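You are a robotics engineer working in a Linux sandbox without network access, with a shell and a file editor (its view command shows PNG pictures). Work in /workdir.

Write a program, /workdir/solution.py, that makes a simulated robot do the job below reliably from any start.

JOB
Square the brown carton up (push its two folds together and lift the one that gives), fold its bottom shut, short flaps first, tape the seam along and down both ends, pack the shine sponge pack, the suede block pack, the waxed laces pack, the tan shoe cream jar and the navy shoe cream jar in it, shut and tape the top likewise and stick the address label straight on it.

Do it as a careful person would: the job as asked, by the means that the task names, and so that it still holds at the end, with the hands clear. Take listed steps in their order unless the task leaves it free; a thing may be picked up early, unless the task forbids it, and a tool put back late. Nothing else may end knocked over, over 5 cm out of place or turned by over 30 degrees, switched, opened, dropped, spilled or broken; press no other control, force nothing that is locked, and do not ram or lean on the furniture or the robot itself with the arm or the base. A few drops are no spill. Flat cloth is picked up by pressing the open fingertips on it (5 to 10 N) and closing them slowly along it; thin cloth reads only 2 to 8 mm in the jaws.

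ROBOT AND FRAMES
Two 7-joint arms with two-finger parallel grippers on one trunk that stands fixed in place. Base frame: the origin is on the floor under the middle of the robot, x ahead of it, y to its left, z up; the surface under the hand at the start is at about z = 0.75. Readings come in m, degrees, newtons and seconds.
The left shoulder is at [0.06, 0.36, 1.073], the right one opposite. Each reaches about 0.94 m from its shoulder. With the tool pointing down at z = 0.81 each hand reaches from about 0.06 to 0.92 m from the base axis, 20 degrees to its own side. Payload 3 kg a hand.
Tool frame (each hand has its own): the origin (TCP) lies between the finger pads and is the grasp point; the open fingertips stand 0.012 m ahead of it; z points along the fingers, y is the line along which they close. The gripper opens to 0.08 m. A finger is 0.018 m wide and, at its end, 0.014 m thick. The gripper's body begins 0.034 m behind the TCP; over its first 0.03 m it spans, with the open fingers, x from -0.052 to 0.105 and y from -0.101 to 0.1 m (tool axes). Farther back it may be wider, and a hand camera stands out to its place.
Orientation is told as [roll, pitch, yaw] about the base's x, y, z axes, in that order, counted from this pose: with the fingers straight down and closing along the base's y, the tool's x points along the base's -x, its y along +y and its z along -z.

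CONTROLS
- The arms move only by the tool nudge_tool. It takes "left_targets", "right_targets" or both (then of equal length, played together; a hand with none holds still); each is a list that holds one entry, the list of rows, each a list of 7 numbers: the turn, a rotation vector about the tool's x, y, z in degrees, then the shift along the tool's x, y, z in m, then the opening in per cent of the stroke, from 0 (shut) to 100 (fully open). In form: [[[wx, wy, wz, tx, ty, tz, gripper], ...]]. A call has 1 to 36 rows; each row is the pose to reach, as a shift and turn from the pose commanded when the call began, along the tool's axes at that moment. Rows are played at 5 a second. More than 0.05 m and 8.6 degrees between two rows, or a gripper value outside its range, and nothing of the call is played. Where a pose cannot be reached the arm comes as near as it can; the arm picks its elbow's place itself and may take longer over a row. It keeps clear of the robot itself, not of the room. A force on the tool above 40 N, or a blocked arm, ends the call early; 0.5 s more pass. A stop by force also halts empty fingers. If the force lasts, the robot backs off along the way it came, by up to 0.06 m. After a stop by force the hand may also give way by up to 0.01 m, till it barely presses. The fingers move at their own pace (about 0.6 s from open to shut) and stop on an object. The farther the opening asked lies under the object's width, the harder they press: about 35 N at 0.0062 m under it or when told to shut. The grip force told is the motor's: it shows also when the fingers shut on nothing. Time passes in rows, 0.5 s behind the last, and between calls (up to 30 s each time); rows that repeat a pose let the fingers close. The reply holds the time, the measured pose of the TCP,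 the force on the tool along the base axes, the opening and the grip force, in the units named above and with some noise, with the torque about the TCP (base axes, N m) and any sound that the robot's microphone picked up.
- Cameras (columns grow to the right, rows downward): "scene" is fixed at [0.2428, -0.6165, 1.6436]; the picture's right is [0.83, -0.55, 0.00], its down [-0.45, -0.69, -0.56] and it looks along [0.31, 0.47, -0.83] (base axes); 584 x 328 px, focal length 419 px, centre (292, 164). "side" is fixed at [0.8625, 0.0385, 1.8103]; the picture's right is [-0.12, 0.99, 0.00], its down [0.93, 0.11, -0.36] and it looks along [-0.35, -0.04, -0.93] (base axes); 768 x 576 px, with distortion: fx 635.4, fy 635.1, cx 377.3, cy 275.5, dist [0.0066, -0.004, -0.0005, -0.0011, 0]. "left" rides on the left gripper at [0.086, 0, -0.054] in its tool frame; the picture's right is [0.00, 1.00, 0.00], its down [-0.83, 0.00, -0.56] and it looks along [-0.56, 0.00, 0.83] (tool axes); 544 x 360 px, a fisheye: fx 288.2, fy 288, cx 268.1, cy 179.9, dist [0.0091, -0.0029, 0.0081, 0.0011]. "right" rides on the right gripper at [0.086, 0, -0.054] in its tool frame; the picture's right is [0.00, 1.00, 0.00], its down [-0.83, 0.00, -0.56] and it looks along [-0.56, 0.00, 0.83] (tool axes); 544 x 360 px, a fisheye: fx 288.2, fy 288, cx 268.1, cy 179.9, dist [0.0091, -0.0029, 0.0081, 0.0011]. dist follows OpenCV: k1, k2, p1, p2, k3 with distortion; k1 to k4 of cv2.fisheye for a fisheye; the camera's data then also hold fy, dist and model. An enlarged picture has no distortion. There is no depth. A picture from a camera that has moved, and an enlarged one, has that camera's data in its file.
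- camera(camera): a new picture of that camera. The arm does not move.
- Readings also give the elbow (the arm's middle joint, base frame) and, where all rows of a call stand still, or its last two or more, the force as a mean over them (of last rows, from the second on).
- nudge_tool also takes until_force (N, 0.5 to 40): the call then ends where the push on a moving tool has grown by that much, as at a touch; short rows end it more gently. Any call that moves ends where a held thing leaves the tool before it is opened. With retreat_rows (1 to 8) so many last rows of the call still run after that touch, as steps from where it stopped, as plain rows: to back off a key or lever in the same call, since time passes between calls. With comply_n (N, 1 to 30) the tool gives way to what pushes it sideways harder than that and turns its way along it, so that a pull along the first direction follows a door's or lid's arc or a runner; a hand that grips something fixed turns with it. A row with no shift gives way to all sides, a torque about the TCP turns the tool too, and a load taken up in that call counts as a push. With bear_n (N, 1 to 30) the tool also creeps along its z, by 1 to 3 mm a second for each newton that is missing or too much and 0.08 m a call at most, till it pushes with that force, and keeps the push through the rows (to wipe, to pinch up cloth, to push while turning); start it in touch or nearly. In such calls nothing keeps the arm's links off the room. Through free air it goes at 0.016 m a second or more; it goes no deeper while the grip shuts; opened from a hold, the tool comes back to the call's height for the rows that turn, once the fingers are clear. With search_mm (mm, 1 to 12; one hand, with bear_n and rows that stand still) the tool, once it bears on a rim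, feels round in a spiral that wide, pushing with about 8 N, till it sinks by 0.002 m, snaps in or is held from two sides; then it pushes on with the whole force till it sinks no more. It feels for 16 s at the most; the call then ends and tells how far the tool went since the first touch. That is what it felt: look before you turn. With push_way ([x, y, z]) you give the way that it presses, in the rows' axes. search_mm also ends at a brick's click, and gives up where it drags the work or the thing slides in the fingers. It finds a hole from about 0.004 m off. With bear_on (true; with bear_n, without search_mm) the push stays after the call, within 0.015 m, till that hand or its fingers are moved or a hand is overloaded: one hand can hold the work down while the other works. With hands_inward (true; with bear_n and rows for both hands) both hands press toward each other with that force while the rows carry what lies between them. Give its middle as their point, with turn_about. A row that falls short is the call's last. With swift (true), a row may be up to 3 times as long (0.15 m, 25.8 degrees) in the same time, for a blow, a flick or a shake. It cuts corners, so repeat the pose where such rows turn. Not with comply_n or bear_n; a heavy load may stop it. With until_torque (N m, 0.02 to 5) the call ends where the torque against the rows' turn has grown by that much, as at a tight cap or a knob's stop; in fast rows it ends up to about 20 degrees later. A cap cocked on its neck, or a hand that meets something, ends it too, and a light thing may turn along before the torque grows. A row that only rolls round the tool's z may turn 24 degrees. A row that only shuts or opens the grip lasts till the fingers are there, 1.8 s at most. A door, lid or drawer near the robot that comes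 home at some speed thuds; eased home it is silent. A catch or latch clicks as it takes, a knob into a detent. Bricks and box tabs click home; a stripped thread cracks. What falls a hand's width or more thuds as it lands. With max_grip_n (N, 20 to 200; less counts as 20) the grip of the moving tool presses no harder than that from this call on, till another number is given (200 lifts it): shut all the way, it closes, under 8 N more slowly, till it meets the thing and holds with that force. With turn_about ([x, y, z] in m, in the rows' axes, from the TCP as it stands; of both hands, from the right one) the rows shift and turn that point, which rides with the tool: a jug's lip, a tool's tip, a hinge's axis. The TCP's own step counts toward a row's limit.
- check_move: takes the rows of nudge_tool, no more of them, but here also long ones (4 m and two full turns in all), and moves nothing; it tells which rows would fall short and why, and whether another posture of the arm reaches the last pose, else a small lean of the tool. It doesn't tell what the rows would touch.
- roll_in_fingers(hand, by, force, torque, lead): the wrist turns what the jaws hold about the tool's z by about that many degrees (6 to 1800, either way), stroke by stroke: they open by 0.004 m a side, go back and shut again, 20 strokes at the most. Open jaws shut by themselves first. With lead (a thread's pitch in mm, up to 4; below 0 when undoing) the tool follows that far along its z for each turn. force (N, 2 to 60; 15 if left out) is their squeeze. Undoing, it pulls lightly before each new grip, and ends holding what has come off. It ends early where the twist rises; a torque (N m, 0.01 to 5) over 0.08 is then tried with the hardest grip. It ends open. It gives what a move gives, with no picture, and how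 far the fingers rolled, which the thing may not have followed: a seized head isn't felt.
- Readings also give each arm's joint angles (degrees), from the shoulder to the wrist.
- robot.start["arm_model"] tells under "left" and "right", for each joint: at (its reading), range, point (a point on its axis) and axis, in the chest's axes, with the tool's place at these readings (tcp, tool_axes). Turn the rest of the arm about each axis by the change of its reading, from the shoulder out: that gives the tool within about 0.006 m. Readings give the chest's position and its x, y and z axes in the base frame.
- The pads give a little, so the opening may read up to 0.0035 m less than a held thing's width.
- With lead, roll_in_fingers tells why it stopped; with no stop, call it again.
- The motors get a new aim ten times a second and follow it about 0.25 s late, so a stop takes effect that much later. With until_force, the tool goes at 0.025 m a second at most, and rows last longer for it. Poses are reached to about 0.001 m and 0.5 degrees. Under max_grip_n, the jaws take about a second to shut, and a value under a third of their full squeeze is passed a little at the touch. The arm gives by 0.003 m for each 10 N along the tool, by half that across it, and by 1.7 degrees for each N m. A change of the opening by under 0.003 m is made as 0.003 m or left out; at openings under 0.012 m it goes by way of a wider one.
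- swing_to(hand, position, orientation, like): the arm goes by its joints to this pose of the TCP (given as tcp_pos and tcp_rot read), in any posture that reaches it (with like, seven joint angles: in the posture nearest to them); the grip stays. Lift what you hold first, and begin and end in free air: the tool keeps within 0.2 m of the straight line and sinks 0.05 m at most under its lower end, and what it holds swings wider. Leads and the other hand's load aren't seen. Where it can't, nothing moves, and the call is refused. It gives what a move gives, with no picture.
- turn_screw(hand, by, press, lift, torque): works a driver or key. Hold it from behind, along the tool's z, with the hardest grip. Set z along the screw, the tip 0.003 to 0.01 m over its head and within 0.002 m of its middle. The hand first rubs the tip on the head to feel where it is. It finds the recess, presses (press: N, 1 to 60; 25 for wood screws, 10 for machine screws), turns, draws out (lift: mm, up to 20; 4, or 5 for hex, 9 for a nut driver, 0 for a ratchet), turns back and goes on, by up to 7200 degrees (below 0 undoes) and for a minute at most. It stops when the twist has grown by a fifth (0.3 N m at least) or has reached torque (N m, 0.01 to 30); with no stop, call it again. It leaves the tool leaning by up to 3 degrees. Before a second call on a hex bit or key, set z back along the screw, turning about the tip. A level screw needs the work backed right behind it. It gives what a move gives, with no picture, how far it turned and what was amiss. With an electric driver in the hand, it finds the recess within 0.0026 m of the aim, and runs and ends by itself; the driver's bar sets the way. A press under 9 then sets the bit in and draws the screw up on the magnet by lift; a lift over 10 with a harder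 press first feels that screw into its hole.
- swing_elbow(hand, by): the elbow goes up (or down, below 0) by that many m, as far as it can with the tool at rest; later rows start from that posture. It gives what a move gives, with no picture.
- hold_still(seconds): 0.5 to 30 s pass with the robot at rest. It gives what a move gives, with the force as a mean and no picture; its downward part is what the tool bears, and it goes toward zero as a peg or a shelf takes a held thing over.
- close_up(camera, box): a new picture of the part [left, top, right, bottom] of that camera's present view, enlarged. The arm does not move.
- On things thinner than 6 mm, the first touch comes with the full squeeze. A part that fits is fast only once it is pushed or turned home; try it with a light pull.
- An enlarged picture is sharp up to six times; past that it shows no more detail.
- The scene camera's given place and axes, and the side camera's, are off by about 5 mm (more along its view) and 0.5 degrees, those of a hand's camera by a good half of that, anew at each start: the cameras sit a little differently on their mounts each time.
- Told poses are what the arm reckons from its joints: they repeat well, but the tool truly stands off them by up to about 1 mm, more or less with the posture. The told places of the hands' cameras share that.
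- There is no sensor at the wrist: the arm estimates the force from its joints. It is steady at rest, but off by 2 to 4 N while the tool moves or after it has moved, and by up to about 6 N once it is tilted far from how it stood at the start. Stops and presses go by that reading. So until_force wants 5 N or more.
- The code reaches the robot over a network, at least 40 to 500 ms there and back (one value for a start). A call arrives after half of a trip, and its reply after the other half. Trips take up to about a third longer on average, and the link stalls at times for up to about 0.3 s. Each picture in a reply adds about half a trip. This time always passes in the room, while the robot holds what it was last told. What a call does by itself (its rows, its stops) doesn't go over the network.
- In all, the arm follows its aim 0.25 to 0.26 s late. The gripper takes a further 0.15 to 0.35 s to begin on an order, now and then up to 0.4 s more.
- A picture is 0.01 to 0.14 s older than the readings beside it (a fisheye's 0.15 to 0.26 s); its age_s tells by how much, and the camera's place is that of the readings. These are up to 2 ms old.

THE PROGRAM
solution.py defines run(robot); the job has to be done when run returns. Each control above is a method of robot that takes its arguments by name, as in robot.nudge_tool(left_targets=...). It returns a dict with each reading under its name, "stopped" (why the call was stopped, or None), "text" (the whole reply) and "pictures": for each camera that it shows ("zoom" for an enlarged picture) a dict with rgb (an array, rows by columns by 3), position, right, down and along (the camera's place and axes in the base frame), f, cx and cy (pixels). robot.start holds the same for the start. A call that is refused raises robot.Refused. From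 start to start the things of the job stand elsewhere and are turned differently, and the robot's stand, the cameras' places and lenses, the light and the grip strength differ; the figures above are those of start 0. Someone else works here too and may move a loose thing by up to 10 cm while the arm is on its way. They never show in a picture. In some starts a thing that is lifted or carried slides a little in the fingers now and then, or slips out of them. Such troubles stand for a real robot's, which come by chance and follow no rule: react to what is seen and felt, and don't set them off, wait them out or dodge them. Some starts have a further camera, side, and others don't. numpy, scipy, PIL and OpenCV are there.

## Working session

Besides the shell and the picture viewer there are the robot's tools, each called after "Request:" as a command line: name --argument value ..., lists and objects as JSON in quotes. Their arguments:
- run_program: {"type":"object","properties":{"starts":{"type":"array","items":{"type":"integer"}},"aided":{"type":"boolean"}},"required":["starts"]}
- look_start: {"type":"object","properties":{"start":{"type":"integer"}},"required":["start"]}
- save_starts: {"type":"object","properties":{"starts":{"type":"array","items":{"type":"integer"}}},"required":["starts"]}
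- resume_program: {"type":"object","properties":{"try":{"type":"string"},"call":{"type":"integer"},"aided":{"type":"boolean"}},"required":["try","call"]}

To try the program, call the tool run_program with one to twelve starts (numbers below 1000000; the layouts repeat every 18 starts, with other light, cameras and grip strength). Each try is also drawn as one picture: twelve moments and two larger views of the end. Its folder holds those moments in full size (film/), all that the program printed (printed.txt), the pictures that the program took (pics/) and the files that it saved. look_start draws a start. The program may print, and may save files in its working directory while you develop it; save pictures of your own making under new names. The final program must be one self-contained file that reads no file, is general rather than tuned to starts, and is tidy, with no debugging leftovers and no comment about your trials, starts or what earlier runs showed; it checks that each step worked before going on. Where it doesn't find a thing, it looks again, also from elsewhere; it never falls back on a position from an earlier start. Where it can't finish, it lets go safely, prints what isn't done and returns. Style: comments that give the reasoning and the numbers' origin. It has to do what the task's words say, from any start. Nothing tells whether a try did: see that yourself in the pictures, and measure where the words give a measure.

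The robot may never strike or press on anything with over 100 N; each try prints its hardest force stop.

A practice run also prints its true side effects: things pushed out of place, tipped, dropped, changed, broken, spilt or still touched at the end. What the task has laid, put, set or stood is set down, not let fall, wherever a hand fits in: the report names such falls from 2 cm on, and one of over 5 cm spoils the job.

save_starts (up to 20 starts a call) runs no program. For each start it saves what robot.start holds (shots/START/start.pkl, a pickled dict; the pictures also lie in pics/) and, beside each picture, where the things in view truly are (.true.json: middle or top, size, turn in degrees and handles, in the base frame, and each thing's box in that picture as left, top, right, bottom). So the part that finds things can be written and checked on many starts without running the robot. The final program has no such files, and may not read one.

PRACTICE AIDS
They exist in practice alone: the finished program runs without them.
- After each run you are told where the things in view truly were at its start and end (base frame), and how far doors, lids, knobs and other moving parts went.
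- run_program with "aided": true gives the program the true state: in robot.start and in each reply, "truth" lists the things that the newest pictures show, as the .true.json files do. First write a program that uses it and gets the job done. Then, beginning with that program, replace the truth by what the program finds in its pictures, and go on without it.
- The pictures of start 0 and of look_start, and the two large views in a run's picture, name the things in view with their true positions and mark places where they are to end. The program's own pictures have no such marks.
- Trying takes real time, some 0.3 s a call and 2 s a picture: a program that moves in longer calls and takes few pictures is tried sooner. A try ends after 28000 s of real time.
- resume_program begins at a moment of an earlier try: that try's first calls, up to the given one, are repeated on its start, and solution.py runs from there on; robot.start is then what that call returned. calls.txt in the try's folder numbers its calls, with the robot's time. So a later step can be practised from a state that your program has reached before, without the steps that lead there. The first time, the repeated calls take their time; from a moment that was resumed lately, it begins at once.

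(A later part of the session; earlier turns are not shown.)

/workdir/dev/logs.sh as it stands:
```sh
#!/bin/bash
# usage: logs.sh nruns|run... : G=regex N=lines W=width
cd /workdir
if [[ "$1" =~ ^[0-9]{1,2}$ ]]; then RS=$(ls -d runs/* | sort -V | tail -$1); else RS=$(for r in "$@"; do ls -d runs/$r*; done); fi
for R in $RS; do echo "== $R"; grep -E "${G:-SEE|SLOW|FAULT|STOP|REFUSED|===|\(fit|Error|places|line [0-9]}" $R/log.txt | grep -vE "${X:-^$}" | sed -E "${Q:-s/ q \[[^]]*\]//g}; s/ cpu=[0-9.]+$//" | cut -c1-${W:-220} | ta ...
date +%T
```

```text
truly, at the start (base frame, m): shine sponge pack middle [0.755, 0.224, 0.777], turned -94.0 degrees; brown carton inside top [0.694, 0.013, 0.838], turned -96.0 degrees; suede block pack middle [0.752, 0.329, 0.772], turned 2.0 degrees; waxed laces pack middle [0.65, 0.183, 0.77], turned -1.0 degrees; tan shoe cream jar middle [0.632, 0.341, 0.779], turned -91.0 degrees; navy shoe cream jar middle [0.631, 0.261, 0.779], turned -91.0 degrees; address label middle [0.683, -0.507, 0.834], turned -91.0 degrees; brown carton back bottom flap middle [0.627, -0.15, 0.762], turned to 0.0 degrees (shut 90.0, open 0.0); brown carton right bottom flap middle [0.627, -0.186, 0.755], turned to -0.0 degrees (shut 90.0, open 0.0); brown carton back wall middle [0.72, -0.161, 0.762], turned to 178.0 degrees (shut 90.0, open 0.0); brown carton front bottom flap middle [0.645, 0.018, 0.752], turned to 0.0 degrees (shut 90.0, open 0.0); brown carton back top flap middle [0.813, -0.171, 0.762], turned to 0.0 degrees (shut 90.0, open 0.0); brown carton left bottom flap middle [0.653, 0.053, 0.759], turned to 0.0 degrees (shut 90.0, open 0.0); brown carton left wall middle [0.742, 0.043, 0.759], turned to 2.0 degrees (shut 90.0, open 0.0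); red tape gun middle [0.758, -0.35, 0.788], turned -1.0 degrees; brown carton front top flap middle [0.832, -0.002, 0.752], turned to 0.0 degrees (shut 90.0, open 0.0)
truly, at the end (base frame, m): brown carton middle [0.673, -0.038, 0.884], turned -32.0 degrees; shine sponge pack middle [0.755, 0.224, 0.777], turned -94.0 degrees; brown carton inside top [0.715, 0.027, 0.944], turned -32.0 degrees; suede block pack middle [0.751, 0.329, 0.772], turned 2.0 degrees; waxed laces pack middle [0.65, 0.183, 0.77], turned 0.0 degrees; tan shoe cream jar middle [0.632, 0.341, 0.779], turned -91.0 degrees; navy shoe cream jar middle [0.631, 0.261, 0.779], turned -91.0 degrees; address label middle [0.683, -0.507, 0.834], turned -91.0 degrees; label feeder middle [0.709, -0.507, 0.796], turned -91.0 degrees; brown carton left bottom flap middle [0.643, 0.068, 0.965], turned to 63.6 degrees (shut 90.0, open 0.0); brown carton left wall middle [0.617, 0.099, 0.901], turned to 89.2 degrees (shut 90.0, open 0.0); brown carton back bottom flap middle [0.757, 0.089, 1.009], turned to 1.5 degrees (shut 90.0, open 0.0); brown carton front bottom flap middle [0.665, -0.052, 0.977], turned to 1.4 degrees (shut 90.0, open 0.0); red tape gun middle [0.758, -0.35, 0.788], turned -1.0 degrees; tape gun board middle [0.758, -0.435, 0.754], turned -91.0 degrees; order board middle [0.698, 0.265, 0.754], turned -91.0 degrees
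truly, parts that move: brown carton back bottom flap turns from 90 (shut) to 0 (open) degrees: 0 at the start, -3.2 to 5.5 on the way, 1.5 at the end; brown carton right bottom flap turns from 90 (shut) to 0 (open) degrees: -0 at the start, -0.3 to 82.4 on the way, 66 at the end; brown carton back wall turns from 90 (shut) to 0 (open) degrees: 178 at the start, 45 to 178 on the way, 90.8 at the end; brown carton front bottom flap turns from 90 (shut) to 0 (open) degrees: 0 at the start, -2.4 to 5.3 on the way, 1.4 at the end; brown carton back top flap turns from 90 (shut) to 0 (open) degrees: 0 at the start, 0 to 1.5 on the way, 0.4 at the end; brown carton left bottom flap turns from 90 (shut) to 0 (open) degrees: 0 at the start, -0.4 to 82.1 on the way, 63.6 at the end; brown carton left wall turns from 90 (shut) to 0 (open) degrees: 2 at the start, 2 to 135 on the way, 89.2 at the end; brown carton front top flap turns from 90 (shut) to 0 (open) degrees: 0 at the start, -1.3 to 1.4 on the way, 0.2 at the end
Stopped, as a move did not get through (stopped in row 12 (right hand): the force on the tool passed its limit at 49 N (the readings are from after the stop); the commanded pose is now the measured one). Not done: fold its bottom shut, tape its bottom, turn it over, pack the goods, fold its top shut, tape its top, stick the label on.

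start 141: the program ran to its end; ended at 1088 s after 526 calls; force stops 0; side effects: none; picture: runs/065_start141/film.png
truly, at the start (base frame, m): brown carton middle [0.668, 0.012, 0.752], turned -102.0 degrees; shine sponge pack middle [0.664, 0.245, 0.777], turned -93.0 degrees; brown carton inside top [0.625, 0.022, 0.838], turned -102.0 degrees; suede block pack middle [0.658, 0.35, 0.772], turned 3.0 degrees; waxed laces pack middle [0.559, 0.201, 0.77], turned 0.0 degrees; tan shoe cream jar middle [0.538, 0.359, 0.779], turned -90.0 degrees; navy shoe cream jar middle [0.539, 0.279, 0.779], turned -90.0 degrees; address label middle [0.585, -0.507, 0.834], turned -92.0 degrees; brown carton back bottom flap middle [0.541, -0.134, 0.762], turned to 0.0 degrees (shut 90.0, open 0.0); order board middle [0.606, 0.284, 0.754], turned -90.0 degrees; brown carton back wall middle [0.633, -0.154, 0.762], turned to 178.0 degrees (shut 90.0, open 0.0); red tape gun middle [0.663, -0.352, 0.788], turned -2.0 degrees; brown carton back top flap middle [0.725, -0.173, 0.762], turned to 0.0 degrees (shut 90.0, open 0.0); black polish dauber middle [0.812, 0.38, 0.764], turned 10.0 degrees; canvas white lid middle [0.8, 0.26, 0.764], turned -105.0 degrees; canvas white tin middle [0.8, 0.26, 0.758], turned -105.0 degrees
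truly, at the end (base frame, m): brown carton middle [0.637, 0.023, 0.802], turned -40.0 degrees; shine sponge pack middle [0.6, -0.021, 0.771], turned 50.0 degrees; brown carton inside top [0.581, -0.044, 0.758], turned -40.0 degrees; suede block pack middle [0.601, -0.02, 0.802], turned 51.0 degrees; waxed laces pack middle [0.601, -0.021, 0.826], turned -130.0 degrees; tan shoe cream jar middle [0.551, -0.081, 0.773], turned -152.0 degrees; navy shoe cream jar middle [0.552, -0.081, 0.813], turned -152.0 degrees; address label middle [0.559, -0.076, 0.855], turned -130.0 degrees; label feeder middle [0.611, -0.508, 0.796], turned -92.0 degrees; red tape gun middle [0.662, -0.325, 0.788], turned -2.0 degrees; tape gun board middle [0.662, -0.437, 0.754], turned -92.0 degrees; order board middle [0.606, 0.284, 0.754], turned -90.0 degrees; brown carton right top flap middle [0.642, -0.094, 0.849], turned to 90.8 degrees (shut 90.0, open 0.0); brown carton back top flap middle [0.553, -0.078, 0.853], turned to 90.2 degrees (shut 90.0, open 0.0); white-bristled dauber middle [0.813, 0.44, 0.764], turned 5.0 degrees; black polish dauber middle [0.812, 0.38, 0.764], turned 10.0 degrees
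truly, parts that move: brown carton back bottom flap turns from 90 (shut) to 0 (open) degrees: 0 at the start, -3.4 to 90.3 on the way, 90 at the end; brown carton back wall turns from 90 (shut) to 0 (open) degrees: 178 at the start, 45 to 178 on the way, 90 at the end; brown carton back top flap turns from 90 (shut) to 0 (open) degrees: 0 at the start, -84.6 to 90.3 on the way, 90.2 at the end; brown carton left bottom flap turns from 90 (shut) to 0 (open) degrees: 0 at the start, -0.4 to 150.9 on the way, 89.7 at the end; brown carton front bottom flap turns from 90 (shut) to 0 (open) degrees: 0 at the start, 0 to 90.3 on the way, 90 at the end; brown carton left wall turns from 90 (shut) to 0 (open) degrees: 2 at the start, 2 to 135 on the way, 90 at the end; brown carton left top flap turns from 90 (shut) to 0 (open) degrees: 0 at the start, -0.6 to 149.5 on the way, 90 at the end; brown carton right wall turns from 90 (shut) to 0 (open) degrees: 2 at the start, 2 to 135 on the way, 90 at the end

start 142: the program ran to its end; ended at 373 s after 170 calls; force stops 4, the hardest at 49 N; side effects: none; picture: runs/065_start142/film.png
truly, at the start (base frame, m): brown carton middle [0.678, -0.051, 0.752], turned -93.0 degrees; shine sponge pack middle [0.762, 0.186, 0.777], turned -89.0 degrees; brown carton inside top [0.633, -0.048, 0.838], turned -93.0 degrees; suede block pack middle [0.749, 0.29, 0.772], turned 7.0 degrees; waxed laces pack middle [0.66, 0.135, 0.77], turned 4.0 degrees; tan shoe cream jar middle [0.629, 0.291, 0.779], turned -86.0 degrees; navy shoe cream jar middle [0.635, 0.211, 0.779], turned -86.0 degrees; address label middle [0.724, -0.565, 0.834], turned -93.0 degrees; brown carton back wall middle [0.668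, -0.221, 0.762], turned to 178.0 degrees (shut 90.0, open 0.0); brown carton back bottom flap middle [0.574, -0.215, 0.762], turned to 0.0 degrees (shut 90.0, open 0.0); brown carton back top flap middle [0.762, -0.226, 0.762], turned to 0.0 degrees (shut 90.0, open 0.0); brown carton front bottom flap middle [0.584, -0.046, 0.752], turned to 0.0 degrees (shut 90.0, open 0.0); brown carton left wall middle [0.68, -0.016, 0.759], turned to 2.0 degrees (shut 90.0, open 0.0); brown carton front top flap middle [0.771, -0.056, 0.752], turned to 0.0 degrees (shut 90.0, open 0.0); brown carton left bottom flap middle [0.59, -0.011, 0.759], turned to 0.0 degrees (shut 90.0, open 0.0); brown carton left top flap middle [0.769, -0.021, 0.759], turned to 0.0 degrees (shut 90.0, open 0.0)
truly, at the end (base frame, m): brown carton middle [0.651, -0.1, 0.886], turned -27.0 degrees; shine sponge pack middle [0.76, 0.187, 0.777], turned -90.0 degrees; brown carton inside top [0.69, -0.022, 0.931], turned -27.0 degrees; suede block pack middle [0.749, 0.292, 0.772], turned 6.0 degrees; waxed laces pack middle [0.658, 0.139, 0.77], turned 3.0 degrees; tan shoe cream jar middle [0.629, 0.295, 0.779], turned -86.0 degrees; navy shoe cream jar middle [0.633, 0.215, 0.779], turned -86.0 degrees; address label middle [0.724, -0.565, 0.834], turned -93.0 degrees; brown carton front bottom flap middle [0.651, -0.099, 0.98], turned to 1.5 degrees (shut 90.0, open 0.0); label feeder middle [0.75, -0.566, 0.796], turned -93.0 degrees; brown carton back bottom flap middle [0.734, 0.052, 0.98], turned to 0.8 degrees (shut 90.0, open 0.0); red tape gun middle [0.805, -0.411, 0.788], turned -3.0 degrees; order board middle [0.7, 0.224, 0.754], turned -87.0 degrees; brown carton left bottom flap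 middle [0.619, 0.013, 0.951], turned to 65.2 degrees (shut 90.0, open 0.0)
truly, parts that move: brown carton back wall turns from 90 (shut) to 0 (open) degrees: 178 at the start, 45 to 178 on the way, 91.8 at the end; brown carton back bottom flap turns from 90 (shut) to 0 (open) degrees: 0 at the start, -3.3 to 5.7 on the way, 0.8 at the end; brown carton back top flap turns from 90 (shut) to 0 (open) degrees: 0 at the start, 0 to 2.2 on the way, 2.2 at the end; brown carton front bottom flap turns from 90 (shut) to 0 (open) degrees: 0 at the start, -1.9 to 5.6 on the way, 1.5 at the end; brown carton left wall turns from 90 (shut) to 0 (open) degrees: 2 at the start, 2 to 135 on the way, 88.2 at the end; brown carton front top flap turns from 90 (shut) to 0 (open) degrees: 0 at the start, -0.8 to 1.3 on the way, -0.1 at the end; brown carton left bottom flap turns from 90 (shut) to 0 (open) degrees: 0 at the start, -0.3 to 83.9 on the way, 65.2 at the end; brown carton left top flap turns from 90 (shut) to 0 (open) degrees: 0 at the start, -1 to 0.3 on the way, -0.6 at the end
Stopped, as a move did not get through (stopped in row 13 (right hand): the force on the tool passed its limit at 45 N (the readings are from after the stop); the commanded pose is now the measured one). Not done: fold its bottom shut, tape its bottom, turn it over, pack the goods, fold its top shut, tape its top, stick the label on.

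start 143: the program ran to its end; ended at 1115 s after 444 calls; force stops 0; side effects: none; picture: runs/065_start143/film.png
truly, at the start (base frame, m): brown carton middle [0.601, 0.006, 0.752], turned -97.0 degrees; shine sponge pack middle [0.605, 0.24, 0.777], turned -93.0 degrees; brown carton inside top [0.557, 0.011, 0.838], turned -97.0 degrees; suede block pack middle [0.6, 0.345, 0.772], turned 3.0 degrees; waxed laces pack middle [0.5, 0.197, 0.77], turned 0.0 degrees; tan shoe cream jar middle [0.48, 0.355, 0.779], turned -90.0 degrees; navy shoe cream jar middle [0.48, 0.275, 0.779], turned -90.0 degrees; address label middle [0.601, -0.52, 0.834], turned -89.0 degrees; order board middle [0.547, 0.28, 0.754], turned -90.0 degrees; brown carton back top flap middle [0.675, -0.174, 0.762], turned to 0.0 degrees (shut 90.0, open 0.0); brown carton left bottom flap middle [0.516, 0.051, 0.759], turned to 0.0 degrees (shut 90.0, open 0.0); brown carton back wall middle [0.581, -0.163, 0.762], turned to 178.0 degrees (shut 90.0, open 0.0); brown carton front top flap middle [0.694, -0.005, 0.752], turned to 0.0 degrees (shut 90.0, open 0.0); brown carton left wall middle [0.605, 0.041, 0.759], turned to 2.0 degrees (shut 90.0, open 0.0); canvas white lid middle [0.75, 0.26, 0.764], turned -105.0 degrees; brown carton left top flap middle [0.694, 0.03, 0.759], turned to 0.0 degrees (shut 90.0, open 0.0)
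truly, at the end (base frame, m): brown carton middle [0.637, 0.025, 0.802], turned -40.0 degrees; shine sponge pack middle [0.603, -0.019, 0.771], turned 50.0 degrees; suede block pack middle [0.604, -0.018, 0.802], turned 50.0 degrees; waxed laces pack middle [0.603, -0.019, 0.826], turned -130.0 degrees; tan shoe cream jar middle [0.552, -0.08, 0.773], turned -153.0 degrees; navy shoe cream jar middle [0.551, -0.08, 0.813], turned -152.0 degrees; address label middle [0.557, -0.078, 0.855], turned -130.0 degrees; label feeder middle [0.627, -0.519, 0.796], turned -89.0 degrees; red tape gun middle [0.675, -0.334, 0.788], turned 0.0 degrees; tape gun board middle [0.675, -0.447, 0.754], turned -89.0 degrees; order board middle [0.547, 0.28, 0.754], turned -90.0 degrees; white-bristled dauber middle [0.763, 0.44, 0.764], turned 5.0 degrees; black polish dauber middle [0.762, 0.38, 0.764], turned 10.0 degrees; brown carton right top flap middle [0.643, -0.093, 0.849], turned to 90.0 degrees (shut 90.0, open 0.0); brown carton back top flap middle [0.555, -0.077, 0.853], turned to 90.2 degrees (shut 90.0, open 0.0); canvas white lid middle [0.75, 0.26, 0.764], turned -105.0 degrees
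truly, parts that move: brown carton back top flap turns from 90 (shut) to 0 (open) degrees: 0 at the start, -84.8 to 90.3 on the way, 90.2 at the end; brown carton left bottom flap turns from 90 (shut) to 0 (open) degrees: 0 at the start, -0.4 to 148.6 on the way, 89.7 at the end; brown carton back wall turns from 90 (shut) to 0 (open) degrees: 178 at the start, 45 to 178 on the way, 90.6 at the end; brown carton front top flap turns from 90 (shut) to 0 (open) degrees: 0 at the start, 0 to 90.3 on the way, 90.2 at the end; brown carton left wall turns from 90 (shut) to 0 (open) degrees: 2 at the start, 2 to 135 on the way, 89.4 at the end; brown carton left top flap turns from 90 (shut) to 0 (open) degrees: 0 at the start, -0.6 to 150 on the way, 90 at the end; brown carton front bottom flap turns from 90 (shut) to 0 (open) degrees: 0 at the start, 0 to 90.3 on the way, 90 at the end; brown carton back bottom flap turns from 90 (shut) to 0 (open) degrees: 0 at the start, -3.3 to 90.3 on the way, 90 at the end

start 144: the program ran to its end; ended at 1080 s after 445 calls; force stops 0; side effects: none; picture: runs/065_start144/film.png
truly, at the start (base frame, m): brown carton middle [0.531, 0.048, 0.752], turned -90.0 degrees; shine sponge pack middle [0.55, 0.28, 0.777], turned -97.0 degrees; brown carton inside top [0.487, 0.048, 0.838], turned -90.0 degrees; suede block pack middle [0.553, 0.385, 0.772], turned -1.0 degrees; waxed laces pack middle [0.443, 0.245, 0.77], turned -4.0 degrees; tan shoe cream jar middle [0.434, 0.404, 0.779], turned -94.0 degrees; navy shoe cream jar middle [0.428, 0.324, 0.779], turned -94.0 degrees; address label middle [0.522, -0.466, 0.834], turned -86.0 degrees; order board middle [0.496, 0.324, 0.754], turned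 -94.0 degrees; brown carton back bottom flap middle [0.438, -0.122, 0.762], turned to 0.0 degrees (shut 90.0, open 0.0); brown carton right bottom flap middle [0.442, -0.157, 0.755], turned to -0.0 degrees (shut 90.0, open 0.0); brown carton front bottom flap middle [0.438, 0.048, 0.752], turned to 0.0 degrees (shut 90.0, open 0.0); brown carton back wall middle [0.532, -0.121, 0.762], turned to 178.0 degrees (shut 90.0, open 0.0); brown carton left bottom flap middle [0.441, 0.083, 0.759], turned to 0.0 degrees (shut 90.0, open 0.0); brown carton right wall middle [0.532, -0.157, 0.755], turned to 2.0 degrees (shut 90.0, open 0.0); brown carton left wall middle [0.531, 0.084, 0.759], turned to 2.0 degrees (shut 90.0, open 0.0)
truly, at the end (base frame, m): brown carton middle [0.633, 0.032, 0.802], turned -40.0 degrees; shine sponge pack middle [0.598, -0.011, 0.771], turned 50.0 degrees; brown carton inside top [0.577, -0.034, 0.758], turned -40.0 degrees; suede block pack middle [0.597, -0.011, 0.802], turned 50.0 degrees; waxed laces pack middle [0.597, -0.011, 0.826], turned -130.0 degrees; tan shoe cream jar middle [0.546, -0.071, 0.773], turned -157.0 degrees; navy shoe cream jar middle [0.547, -0.071, 0.813], turned -157.0 degrees; address label middle [0.558, -0.072, 0.855], turned -130.0 degrees; label feeder middle [0.548, -0.464, 0.796], turned -86.0 degrees; red tape gun middle [0.584, -0.277, 0.788], turned 3.0 degrees; tape gun board middle [0.592, -0.389, 0.754], turned -86.0 degrees; order board middle [0.496, 0.324, 0.754], turned -94.0 degrees; black polish dauber middle [0.712, 0.43, 0.764], turned 10.0 degrees; white-bristled dauber middle [0.713, 0.49, 0.764], turned 5.0 degrees; canvas white lid middle [0.7, 0.31, 0.764], turned -105.0 degrees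; canvas white tin middle [0.7, 0.31, 0.758], turned -105.0 degrees
truly, parts that move: brown carton back bottom flap turns from 90 (shut) to 0 (open) degrees: 0 at the start, -3.4 to 90.3 on the way, 90 at the end; brown carton right bottom flap turns from 90 (shut) to 0 (open) degrees: -0 at the start, -0.3 to 147.9 on the way, 89.7 at the end; brown carton front bottom flap turns from 90 (shut) to 0 (open) degrees: 0 at the start, 0 to 90.3 on the way, 90 at the end; brown carton back wall turns from 90 (shut) to 0 (open) degrees: 178 at the start, 45 to 178 on the way, 90.9 at the end; brown carton left bottom flap turns from 90 (shut) to 0 (open) degrees: 0 at the start, -0.3 to 148.8 on the way, 89.7 at the end; brown carton right wall turns from 90 (shut) to 0 (open) degrees: 2 at the start, 2 to 135 on the way, 89.1 at the end; brown carton left wall turns from 90 (shut) to 0 (open) degrees: 2 at the start, 2 to 135 on the way, 89.1 at the end; brown carton left top flap turns from 90 (shut) to 0 (open) degrees: 0 at the start, -0.4 to 151.3 on the way, 90.2 at the end

start 145: the program ran to its end; ended at 1068 s after 460 calls; force stops 0; side effects: none; picture: runs/065_start145/film.png
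truly, at the start (base frame, m): brown carton middle [0.641, -0.054, 0.752], turned -88.0 degrees; shine sponge pack middle [0.649, 0.208, 0.777], turned -94.0 degrees; brown carton inside top [0.597, -0.055, 0.838], turned -88.0 degrees; suede block pack middle [0.645, 0.313, 0.772], turned 2.0 degrees; waxed laces pack middle [0.543, 0.167, 0.77], turned -1.0 degrees; tan shoe cream jar middle [0.526, 0.325, 0.779], turned -91.0 degrees; navy shoe cream jar middle [0.524, 0.245, 0.779], turned -91.0 degrees; address label middle [0.597, -0.584, 0.834], turned -90.0 degrees; order board middle [0.592, 0.249, 0.754], turned -91.0 degrees; canvas white lid middle [0.8, 0.21, 0.764], turned -105.0 degrees; black polish dauber middle [0.812, 0.33, 0.764], turned 10.0 degrees; canvas white tin middle [0.8, 0.21, 0.758], turned -105.0 degrees; brown carton back bottom flap middle [0.553, -0.227, 0.762], turned to 0.0 degrees (shut 90.0, open 0.0); white-bristled dauber middle [0.813, 0.39, 0.764], turned 5.0 degrees; brown carton right bottom flap middle [0.558, -0.262, 0.755], turned to -0.0 degrees (shut 90.0, open 0.0); black polish lid middle [0.81, 0.11, 0.764], turned -80.0 degrees
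truly, at the end (base frame, m): brown carton middle [0.632, 0.026, 0.802], turned -40.0 degrees; shine sponge pack middle [0.597, -0.019, 0.771], turned 50.0 degrees; brown carton inside top [0.576, -0.04, 0.758], turned -40.0 degrees; suede block pack middle [0.597, -0.019, 0.802], turned 50.0 degrees; waxed laces pack middle [0.597, -0.018, 0.826], turned -130.0 degrees; tan shoe cream jar middle [0.546, -0.077, 0.773], turned -154.0 degrees; navy shoe cream jar middle [0.546, -0.077, 0.813], turned -154.0 degrees; address label middle [0.56, -0.078, 0.855], turned -131.0 degrees; red tape gun middle [0.673, -0.402, 0.788], turned -1.0 degrees; label feeder middle [0.623, -0.584, 0.796], turned -91.0 degrees; tape gun board middle [0.673, -0.513, 0.754], turned -90.0 degrees; order board middle [0.592, 0.249, 0.754], turned -91.0 degrees; brown carton right top flap middle [0.636, -0.093, 0.848], turned to 91.2 degrees (shut 90.0, open 0.0); white-bristled dauber middle [0.813, 0.39, 0.764], turned 5.0 degrees; brown carton back top flap middle [0.55, -0.075, 0.853], turned to 90.2 degrees (shut 90.0, open 0.0)
truly, parts that move: brown carton back bottom flap turns from 90 (shut) to 0 (open) degrees: 0 at the start, -3.2 to 90.3 on the way, 90 at the end; brown carton right bottom flap turns from 90 (shut) to 0 (open) degrees: -0 at the start, -0.4 to 147.8 on the way, 89.7 at the end; brown carton right wall turns from 90 (shut) to 0 (open) degrees: 2 at the start, 2 to 135 on the way, 88.9 at the end; brown carton back wall turns from 90 (shut) to 0 (open) degrees: 178 at the start, 45 to 178 on the way, 91.1 at the end; brown carton left bottom flap turns from 90 (shut) to 0 (open) degrees: 0 at the start, -0.6 to 151.4 on the way, 89.7 at the end; brown carton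 front bottom flap turns from 90 (shut) to 0 (open) degrees: 0 at the start, 0 to 90.3 on the way, 90 at the end; brown carton left wall turns from 90 (shut) to 0 (open) degrees: 2 at the start, 2 to 135 on the way, 88.9 at the end; brown carton left top flap turns from 90 (shut) to 0 (open) degrees: 0 at the start, -0.6 to 149.7 on the way, 90 at the end
```

```bash
cd /workdir; G='FAULT|STOP|SLOW|REFUSED|tape look' W=200 dev/logs.sh 065_ | grep -v "tape.*True" | head -90; sed -n '/=== step 4/,$p' runs/065_start140/log.txt | head -40 | cut -c1-270
```

```text
== runs/065_start105
[240] nudge lower_good:1316 t=519.9 STOP stopped in row 22 (left hand): the force on the tool changed by as much as was asked; the commanded   | l [0.607,-0.046,0.793] [0,0,0] F [2,0,0] T [-0.0,0.3,0.
== runs/065_start119
[249] FAULT confirm:811 the suede block pack has moved suede block pack (0.967,0.457) -48.2 0.759 q=0.00  err 319.0,92.2mm -47.2
[404] nudge tape:1233 t=847.3 STOP stopped in row 5 (right hand): the held thing left the tool; the commanded pose is now the measured   | r [0.698,-0.241,0.978] [0,27,179] F [-1,-1,-1] T [0.1,-0.2,0.
[404] FAULT tape:1233 a thing slipped out of the jaws 
[488] nudge lay_label:1389 t=1028.6 SLOW 98s   | r [0.533,0.025,0.888] [-26,0,49] F [0,-2,-1] T [0.1,-0.0,0.1] w 0.0163
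[489] nudge lay_label:1390 t=1030.3 SLOW 223s   | r [0.533,0.024,0.948] [-26,0,49] F [-1,-2,0] T [0.1,-0.2,0.3] w 0.0163
[490] swing stick_label:1731 t=1032.6 SLOW 369s   | r [0.492,-0.129,1.195] [0,-2,52] F [1,0,-2] T [0.1,0.2,0.2] w 0.0163
[491] swing stick_label:1731 t=1034.1 SLOW 249s   | l [0.492,0.158,1.194] [0,-2,-52] F [2,2,-2] T [-0.2,0.3,0.2] w 0.0802
[492] pic left stick_label:1731 SLOW 93s 
[493] pic right stick_label:1731 SLOW 93s 
[494] swing stick_label:1735 t=1037.2 SLOW 318s   | l [0.55,0.42,1.13] [0,0,0] F [0,3,-1] T [-0.4,0.1,0.1] w 0.0802
[495] swing press_label:1396 t=1039.9 SLOW 403s   | r [0.582,-0.016,1.003] [0,0,138] F [0,-1,-1] T [0.0,0.1,0.0] w 0.0163
[496] nudge press_label:1399 t=1041.4 SLOW 305s   | r [0.581,-0.016,0.877] [0,0,138] F [1,0,-1] T [0.3,0.1,0.0] w 0.0201
[497] nudge press_label:1400 t=1043.4 SLOW 118s   | r [0.582,-0.016,0.867] [0,0,138] F [1,-3,10] T [-0.1,0.4,0.1] w 0.0205
== runs/065_start136
== runs/065_start137
[256] nudge lower_good:1316 t=551.8 STOP stopped in row 14 (left hand): the force on the tool changed by as much as was asked; the commanded   | l [0.631,0.053,0.817] [0,-1,-1] F [0,2,0] T [-0.0,0.0,0
[547] FAULT tape_seam:1606 it did not take 
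== runs/065_start138
== runs/065_start139
[240] nudge lower_good:1316 t=536.5 STOP stopped in row 23 (left hand): the force on the tool changed by as much as was asked; the commanded   | l [0.611,-0.053,0.791] [0,-1,-1] F [-2,0,2] T [0.1,-0.2
== runs/065_start140
[104] nudge fold_short:989 t=229.2 STOP stopped in row 2 (left hand): the force on the tool changed by as much as was asked; the commanded p  | l [0.551,0.042,0.951] [2,0,-130] F [0,1,2] T [-0.0,-0.1,
[118] nudge fold_long:1027 t=260.6 STOP stopped in row 12 (right hand): the force on the tool passed its limit at 45 N (the readings are fro  | l [0.691,0.051,1.008] [0,2,-129] F [2,2,1] T [0.0,0.0,0.
[118] FAULT fold_long:1027 a move did not get through (stopped in row 12 (right hand): the force on the tool passed its limit at 45 N (the readings are from after the stop); the commanded pose is now 
[132] nudge fold_long:1027 t=284.3 STOP stopped in row 12 (right hand): the force on the tool passed its limit at 50 N (the readings are fro  | l [0.698,0.067,1.008] [0,2,-126] F [2,2,1] T [0.0,0.1,0.
[132] FAULT fold_long:1027 a move did not get through (stopped in row 12 (right hand): the force on the tool passed its limit at 50 N (the readings are from after the stop); the commanded pose is now 
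[146] nudge fold_long:1027 t=307.7 STOP stopped in row 12 (right hand): the force on the tool passed its limit at 45 N (the readings are fro  | l [0.712,0.089,1.009] [0,2,-124] F [2,2,-1] T [0.2,-0.1,
[146] FAULT fold_long:1027 a move did not get through (stopped in row 12 (right hand): the force on the tool passed its limit at 45 N (the readings are from after the stop); the commanded pose is now 
[160] nudge fold_long:1027 t=331.2 STOP stopped in row 12 (right hand): the force on the tool passed its limit at 49 N (the readings are fro  | l [0.732,0.123,1.009] [0,2,-122] F [1,3,1] T [-0.0,0.0,0
[160] FAULT fold_long:1027 a move did not get through (stopped in row 12 (right hand): the force on the tool passed its limit at 49 N (the readings are from after the stop); the commanded pose is now 
[167] FAULT shut:1581 a move did not get through (stopped in row 12 (right hand): the force on the tool passed its limit at 49 N (the readings are from after the stop); the commanded pose is now the m
== runs/065_start141
[253] nudge carry_good:1307 t=549.9 STOP stopped in row 13 (left hand): the held thing left the tool; the commanded pose is now the measured  heard: thud | l [0.612,0.042,1.021] [0,0,1] F [0,-1,1] T [
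[253] FAULT carry_good:1307 a thing slipped out of the jaws 
== runs/065_start142
[104] nudge fold_short:989 t=244.1 STOP stopped in row 4 (right hand): the force on the tool changed by as much as was asked; the commanded   | l [0.562,0.044,0.95] [2,0,-130] F [1,-1,5] T [-0.1,-0.1,
[118] nudge fold_long:1027 t=276.0 STOP stopped in row 12 (right hand): the force on the tool passed its limit at 48 N (the readings are fro  | l [0.7,0.051,1.009] [0,2,-129] F [1,4,2] T [-0.2,0.0,0.1
[118] FAULT fold_long:1027 a move did not get through (stopped in row 12 (right hand): the force on the tool passed its limit at 48 N (the readings are from after the stop); the commanded pose is now 
[132] nudge fold_long:1027 t=302.4 STOP stopped in row 12 (right hand): the force on the tool passed its limit at 49 N (the readings are fro  | l [0.703,0.059,1.008] [0,2,-126] F [1,2,2] T [0.0,0.0,-0
[132] FAULT fold_long:1027 a move did not get through (stopped in row 12 (right hand): the force on the tool passed its limit at 49 N (the readings are from after the stop); the commanded pose is now 
[146] nudge fold_long:1027 t=328.8 STOP stopped in row 12 (right hand): the force on the tool passed its limit at 46 N (the readings are fro  | l [0.705,0.066,1.008] [0,2,-122] F [0,2,0] T [-0.0,-0.2,
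[146] FAULT fold_long:1027 a move did not get through (stopped in row 12 (right hand): the force on the tool passed its limit at 46 N (the readings are from after the stop); the commanded pose is now 
[160] nudge fold_long:1027 t=354.8 STOP stopped in row 13 (right hand): the force on the tool passed its limit at 45 N (the readings are fro  | l [0.705,0.07,1.008] [0,2,-119] F [1,4,2] T [-0.2,-0.1,0
[160] FAULT fold_long:1027 a move did not get through (stopped in row 13 (right hand): the force on the tool passed its limit at 45 N (the readings are from after the stop); the commanded pose is now 
[167] FAULT shut:1581 a move did not get through (stopped in row 13 (right hand): the force on the tool passed its limit at 45 N (the readings are from after the stop); the commanded pose is now the m
== runs/065_start143
== runs/065_start144
== runs/065_start145
[281] FAULT confirm:811 the tan shoe cream jar has moved tan shoe cream jar (0.697,0.196) -0.6 0.759 q=0.23  err 120.3,-119.2mm -89.6
17:33:23
=== step 4 fold its bottom shut begins after call 96 t=213.4 16:34:05
[97] swing fold_short:983 t=215.8   | l [0.504,0.081,1.084] [0,0,-130] F [0,-1,1] T [0.1,0.0,0.1] w 0.0403 q [-57,40,103,119,-41,76,-68]
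[98] swing fold_short:983 t=218.3   | r [0.802,-0.174,1.083] [0,-14,50] F [-2,0,0] T [-0.1,-0.2,0.1] w 0.0403 q [-25,50,62,69,-38,70,-20]
[99] nudge fold_short:984 t=219.5   | l [0.504,0.081,1.054] [0,0,-130] F [1,-1,-1] T [0.2,0.1,0.2] w 0.08 q [-56,40,100,122,-43,72,-67] | r [0.802,-0.174,1.053] [0,-14,50] F [1,-1,0] T [0.0,0.1,0.1] w 0.08 q [-26,51,61,73,-38,66,-20]
[100] pic left confirm:807 
[101] pic right confirm:807 
[101] SEE confirm fold_short:985 carton/D (0.654,-0.046) 49.6 90.4 2.1 0.202 1.000 0.364 q=0.65  err -1.3,-2.6mm -0.4 0.7 rightb=-0,leftb=-0,backb=-0,frontb=0 cpu=0.1
[102] nudge fold_short:986 t=222.6   | l [0.505,0.082,0.994] [0,0,-130] F [0,0,0] T [0.0,0.1,0.2] w 0.08 q [-52,41,92,126,-47,65,-66] | r [0.802,-0.174,0.993] [0,-14,50] F [-1,1,-2] T [0.1,-0.1,0.1] w 0.08 q [-26,53,58,77,-40,60,-18]
[103] nudge fold_short:987 t=228.2   | l [0.55,0.042,0.951] [2,0,-130] F [3,0,13] T [-0.4,-0.4,0.3] w 0.08 q [-35,44,76,116,-51,61,-64] | r [0.756,-0.134,0.952] [1,-15,50] F [-4,2,16] T [0.6,0.7,0.2] w 0.08 q [-28,52,58,89,-42,52,-12]
[104] nudge fold_short:989 t=229.2 STOP stopped in row 2 (left hand): the force on the tool changed by as much as was asked; the commanded p  | l [0.551,0.042,0.951] [2,0,-130] F [0,1,2] T [-0.0,-0.1,0.2] w 0.08 q [-36,44,76,117,-51,60,-64] | r [0.757,-0.135,0.953] [1,-
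[105] hold_ fold_short:990 t=234.8   | l [0.551,0.042,0.951] [2,0,-130] F [0,0,2] T [-0.1,-0.2,0.2] w 0.08 q [-36,44,76,116,-51,60,-64] | r [0.757,-0.135,0.953] [0,-15,50] F [-3,2,3] T [0.4,0.1,-0.2] w 0.08 q [-28,51,58,90,-42,51,-11]
[106] nudge fold_short:991 t=238.6   | l [0.547,0.044,0.983] [-1,0,-130] F [1,0,1] T [0.1,0.1,0.1] w 0.08 q [-36,42,80,114,-46,66,-67] | r [0.757,-0.138,0.981] [-1,-14,50] F [0,1,-2] T [0.1,0.1,-0.2] w 0.08 q [-28,48,58,90,-41,53,-12]
[107] nudge fold_short:992 t=239.8   | l [0.52,0.067,1.073] [0,0,-130] F [1,0,0] T [0.1,0.2,0.1] w 0.08 q [-51,38,96,116,-40,74,-70] | r [0.785,-0.161,1.071] [-1,-14,50] F [0,0,1] T [0.0,0.0,0.0] w 0.08 q [-26,46,60,77,-36,65,-18]
[108] swing shut:1579 t=242.9   | r [0.541,-0.189,1.281] [0,-2,52] F [-1,0,0] T [0.3,0.0,-0.2] w 0.08 q [-72,34,116,96,-31,97,-8]
[109] swing shut:1579 t=245.4   | l [0.541,0.098,1.28] [0,-2,-52] F [-1,0,-1] T [0.0,0.0,0.0] w 0.08 q [-51,34,106,89,-33,98,0]
[110] pic left shut:1579 
[111] pic right shut:1579 
[111] SEE find shut:1579 carton/D (0.656,-0.048) 49.2 89.0 0.498 -1.6 88.2 88.5 q=0.71  err -0.3,-2.3mm 0.2 0.9 rightb=67,leftb=64,backb=-1,frontb=-1 cpu=0.5
[112] swing fold_long:1023 t=249.9   | l [0.731,0.093,1.137] [0,0,-131] F [-1,1,1] T [-0.0,-0.1,0.0] w 0.08 q [-10,46,59,58,-39,93,-94]
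[113] swing fold_long:1023 t=252.8   | r [0.581,-0.186,1.131] [0,-30,49] F [-1,1,-1] T [0.2,-0.2,0.0] w 0.08 q [-87,43,110,131,-39,42,-6]
[114] pic left confirm:807 
[115] pic right confirm:807 
[115] SEE confirm fold_long:1024 carton/D (0.656,-0.047) 49.2 89.0 0.498 -1.6 88.2 88.5 q=0.62  err -0.7,-1.4mm 0.2 0.9 rightb=67,leftb=64,backb=-1,frontb=-1 cpu=0.1
[116] nudge fold_long:1025 t=256.1   | l [0.731,0.092,1.007] [0,0,-131] F [0,-1,0] T [0.2,0.1,0.1] w 0.08 q [-15,49,56,76,-40,76,-90] | r [0.582,-0.187,1.002] [0,-30,49] F [-2,0,2] T [0.0,0.1,0.0] w 0.08 q [-77,37,90,138,-47,23,-3]
[117] nudge fold_long:1026 t=257.7   | l [0.708,0.066,1.007] [0,0,-131] F [0,1,1] T [0.1,0.1,0.2] w 0.08 q [-15,48,58,80,-41,75,-86] | r [0.605,-0.16,1.002] [0,-30,49] F [-1,0,0] T [-0.1,-0.2,-0.2] w 0.08 q [-67,36,84,133,-46,23,-2]
[118] nudge fold_long:1027 t=260.6 STOP stopped in row 12 (right hand): the force on the tool passed its limit at 45 N (the readings are fro  | l [0.691,0.051,1.008] [0,2,-129] F [2,2,1] T [0.0,0.0,0.2] w 0.08 q [-15,45,58,83,-41,73,-81] | r [0.626,-0.139,1.001] [0,-30,
[118] FAULT fold_long:1027 a move did not get through (stopped in row 12 (right hand): the force on the tool passed its limit at 45 N (the readings are from after the stop); the commanded pose is now the measured one) 
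[119] nudge let_go:1438 t=262.0   | l [0.691,0.05,1.008] [0,2,-129] F [2,2,0] T [0.1,0.0,0.2] w 0.08 q [-15,45,58,83,-41,73,-82] | r [0.626,-0.14,1.001] [0,-30,51] F [-4,-3,0] T [-0.1,-0.0,0.3] w 0.08 q [-59,38,79,127,-45,26,-4]
[120] nudge let_go:1440 t=263.4   | l [0.69,0.048,1.058] [0,2,-129] F [0,0,0] T [0.1,0.1,-0.0] w 0.08 q [-14,43,59,79,-38,78,-84]
[121] nudge let_go:1440 t=264.8   | r [0.612,-0.159,1.049] [0,-30,50] F [-1,-1,-1] T [0.2,-0.1,-0.0] w 0.08 q [-71,38,92,130,-41,31,-7]
[122] swing shut:1581 t=267.5   | l [0.543,0.096,1.28] [0,-2,-52] F [0,0,-1] T [0.2,0.1,-0.0] w 0.08 q [-51,32,105,88,-31,97,-2]
[123] swing shut:1581 t=270.1   | r [0.543,-0.191,1.28] [0,-2,52] F [1,1,0] T [0.1,0.0,-0.1] w 0.08 q [-72,34,116,96,-31,97,-9]
[124] pic left shut:1581 
[125] pic right shut:1581 
[125] SEE find shut:1581 carton/D (0.666,-0.032) 51.0 90.7 2.5 0.450 87.7 88.2 q=0.69  err -0.8,-2.1mm 0.0 1.1 rightb=66,leftb=64,backb=1,frontb=1 cpu=0.5
[126] swing fold_long:1023 t=274.5   | l [0.737,0.111,1.137] [0,0,-129] F [1,-1,0] T [0.2,0.1,0.1] w 0.08 q [-12,46,59,58,-38,93,-93]
[127] swing fold_long:1023 t=276.6   | r [0.597,-0.173,1.132] [0,-30,51] F [0,0,0] T [0.3,-0.1,0.1] w 0.08 q [-82,42,107,127,-38,43,-8]
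[128] pic left confirm:807 
[129] pic right confirm:807 
[129] SEE confirm fold_long:1024 carton/D (0.666,-0.032) 50.8 90.7 2.5 0.450 87.7 88.2 q=0.63  err -0.8,-2.2mm -0.2 1.1 rightb=66,leftb=64,backb=1,frontb=1 cpu=0.1
```

```bash
cd /workdir; ls; wc -l src/*.py; cat dev/b.sh; cat dev/logs.sh; cat tmp/ed.py
```

```text
__pycache__
dev
log.txt
pics
runs
shots
solution.py
src
start0
tmp
  317 src/a_core.py
  516 src/b_see.py
  569 src/c_moves.py
  356 src/d_job.py
 1758 total
#!/bin/bash
# usage: b.sh final | b.sh dev [from upto [run]] ; extra dev code in tmp/extra.py if EXTRA=1
cd /workdir; cat src/a_core.py src/b_see.py src/c_moves.py src/d_job.py > solution.py
if [ "$1" != final ]; then
  cat dev/tail.py >> solution.py; S=""
  [ -n "$4" ] && S=$(base64 -w0 runs/$4/state$2.pkl) && grep "=== step $2 " runs/$4/log.txt
  echo "FROM, UPTO, STATE = ${2:-0}, ${3:-99}, '$S'" >> solution.py
  [ -n "$EXTRA" ] && cat $EXTRA >> solution.py
fi
python3 -m py_compile solution.py && echo built $@
#!/bin/bash
# usage: logs.sh nruns|run... : G=regex N=lines W=width
cd /workdir
if [[ "$1" =~ ^[0-9]{1,2}$ ]]; then RS=$(ls -d runs/* | sort -V | tail -$1); else RS=$(for r in "$@"; do ls -d runs/$r*; done); fi
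for R in $RS; do echo "== $R"; grep -E "${G:-SEE|SLOW|FAULT|STOP|REFUSED|===|\(fit|Error|places|line [0-9]}" $R/log.txt | grep -vE "${X:-^$}" | sed -E "${Q:-s/ q \[[^]]*\]//g}; s/ cpu=[0-9.]+$//" | cut -c1-${W:-220} | tail -${N:-200}; done
date +%T
def sub(f, old, new, n=1):
    s=open(f).read(); assert s.count(old)>=1, (f, old[:60]); assert n!=1 or s.count(old)==1, (f, 'many', old[:60]); open(f,'w').write(s.replace(old,new))
def cut(f, a, b, new):
    s=open(f).read(); i=s.index(a); j=s.index(b,i); open(f,'w').write(s[:i]+new+s[j:])
A,B,C,D=[f'/workdir/src/{x}.py' for x in ('a_core','b_see','c_moves','d_job')]
```

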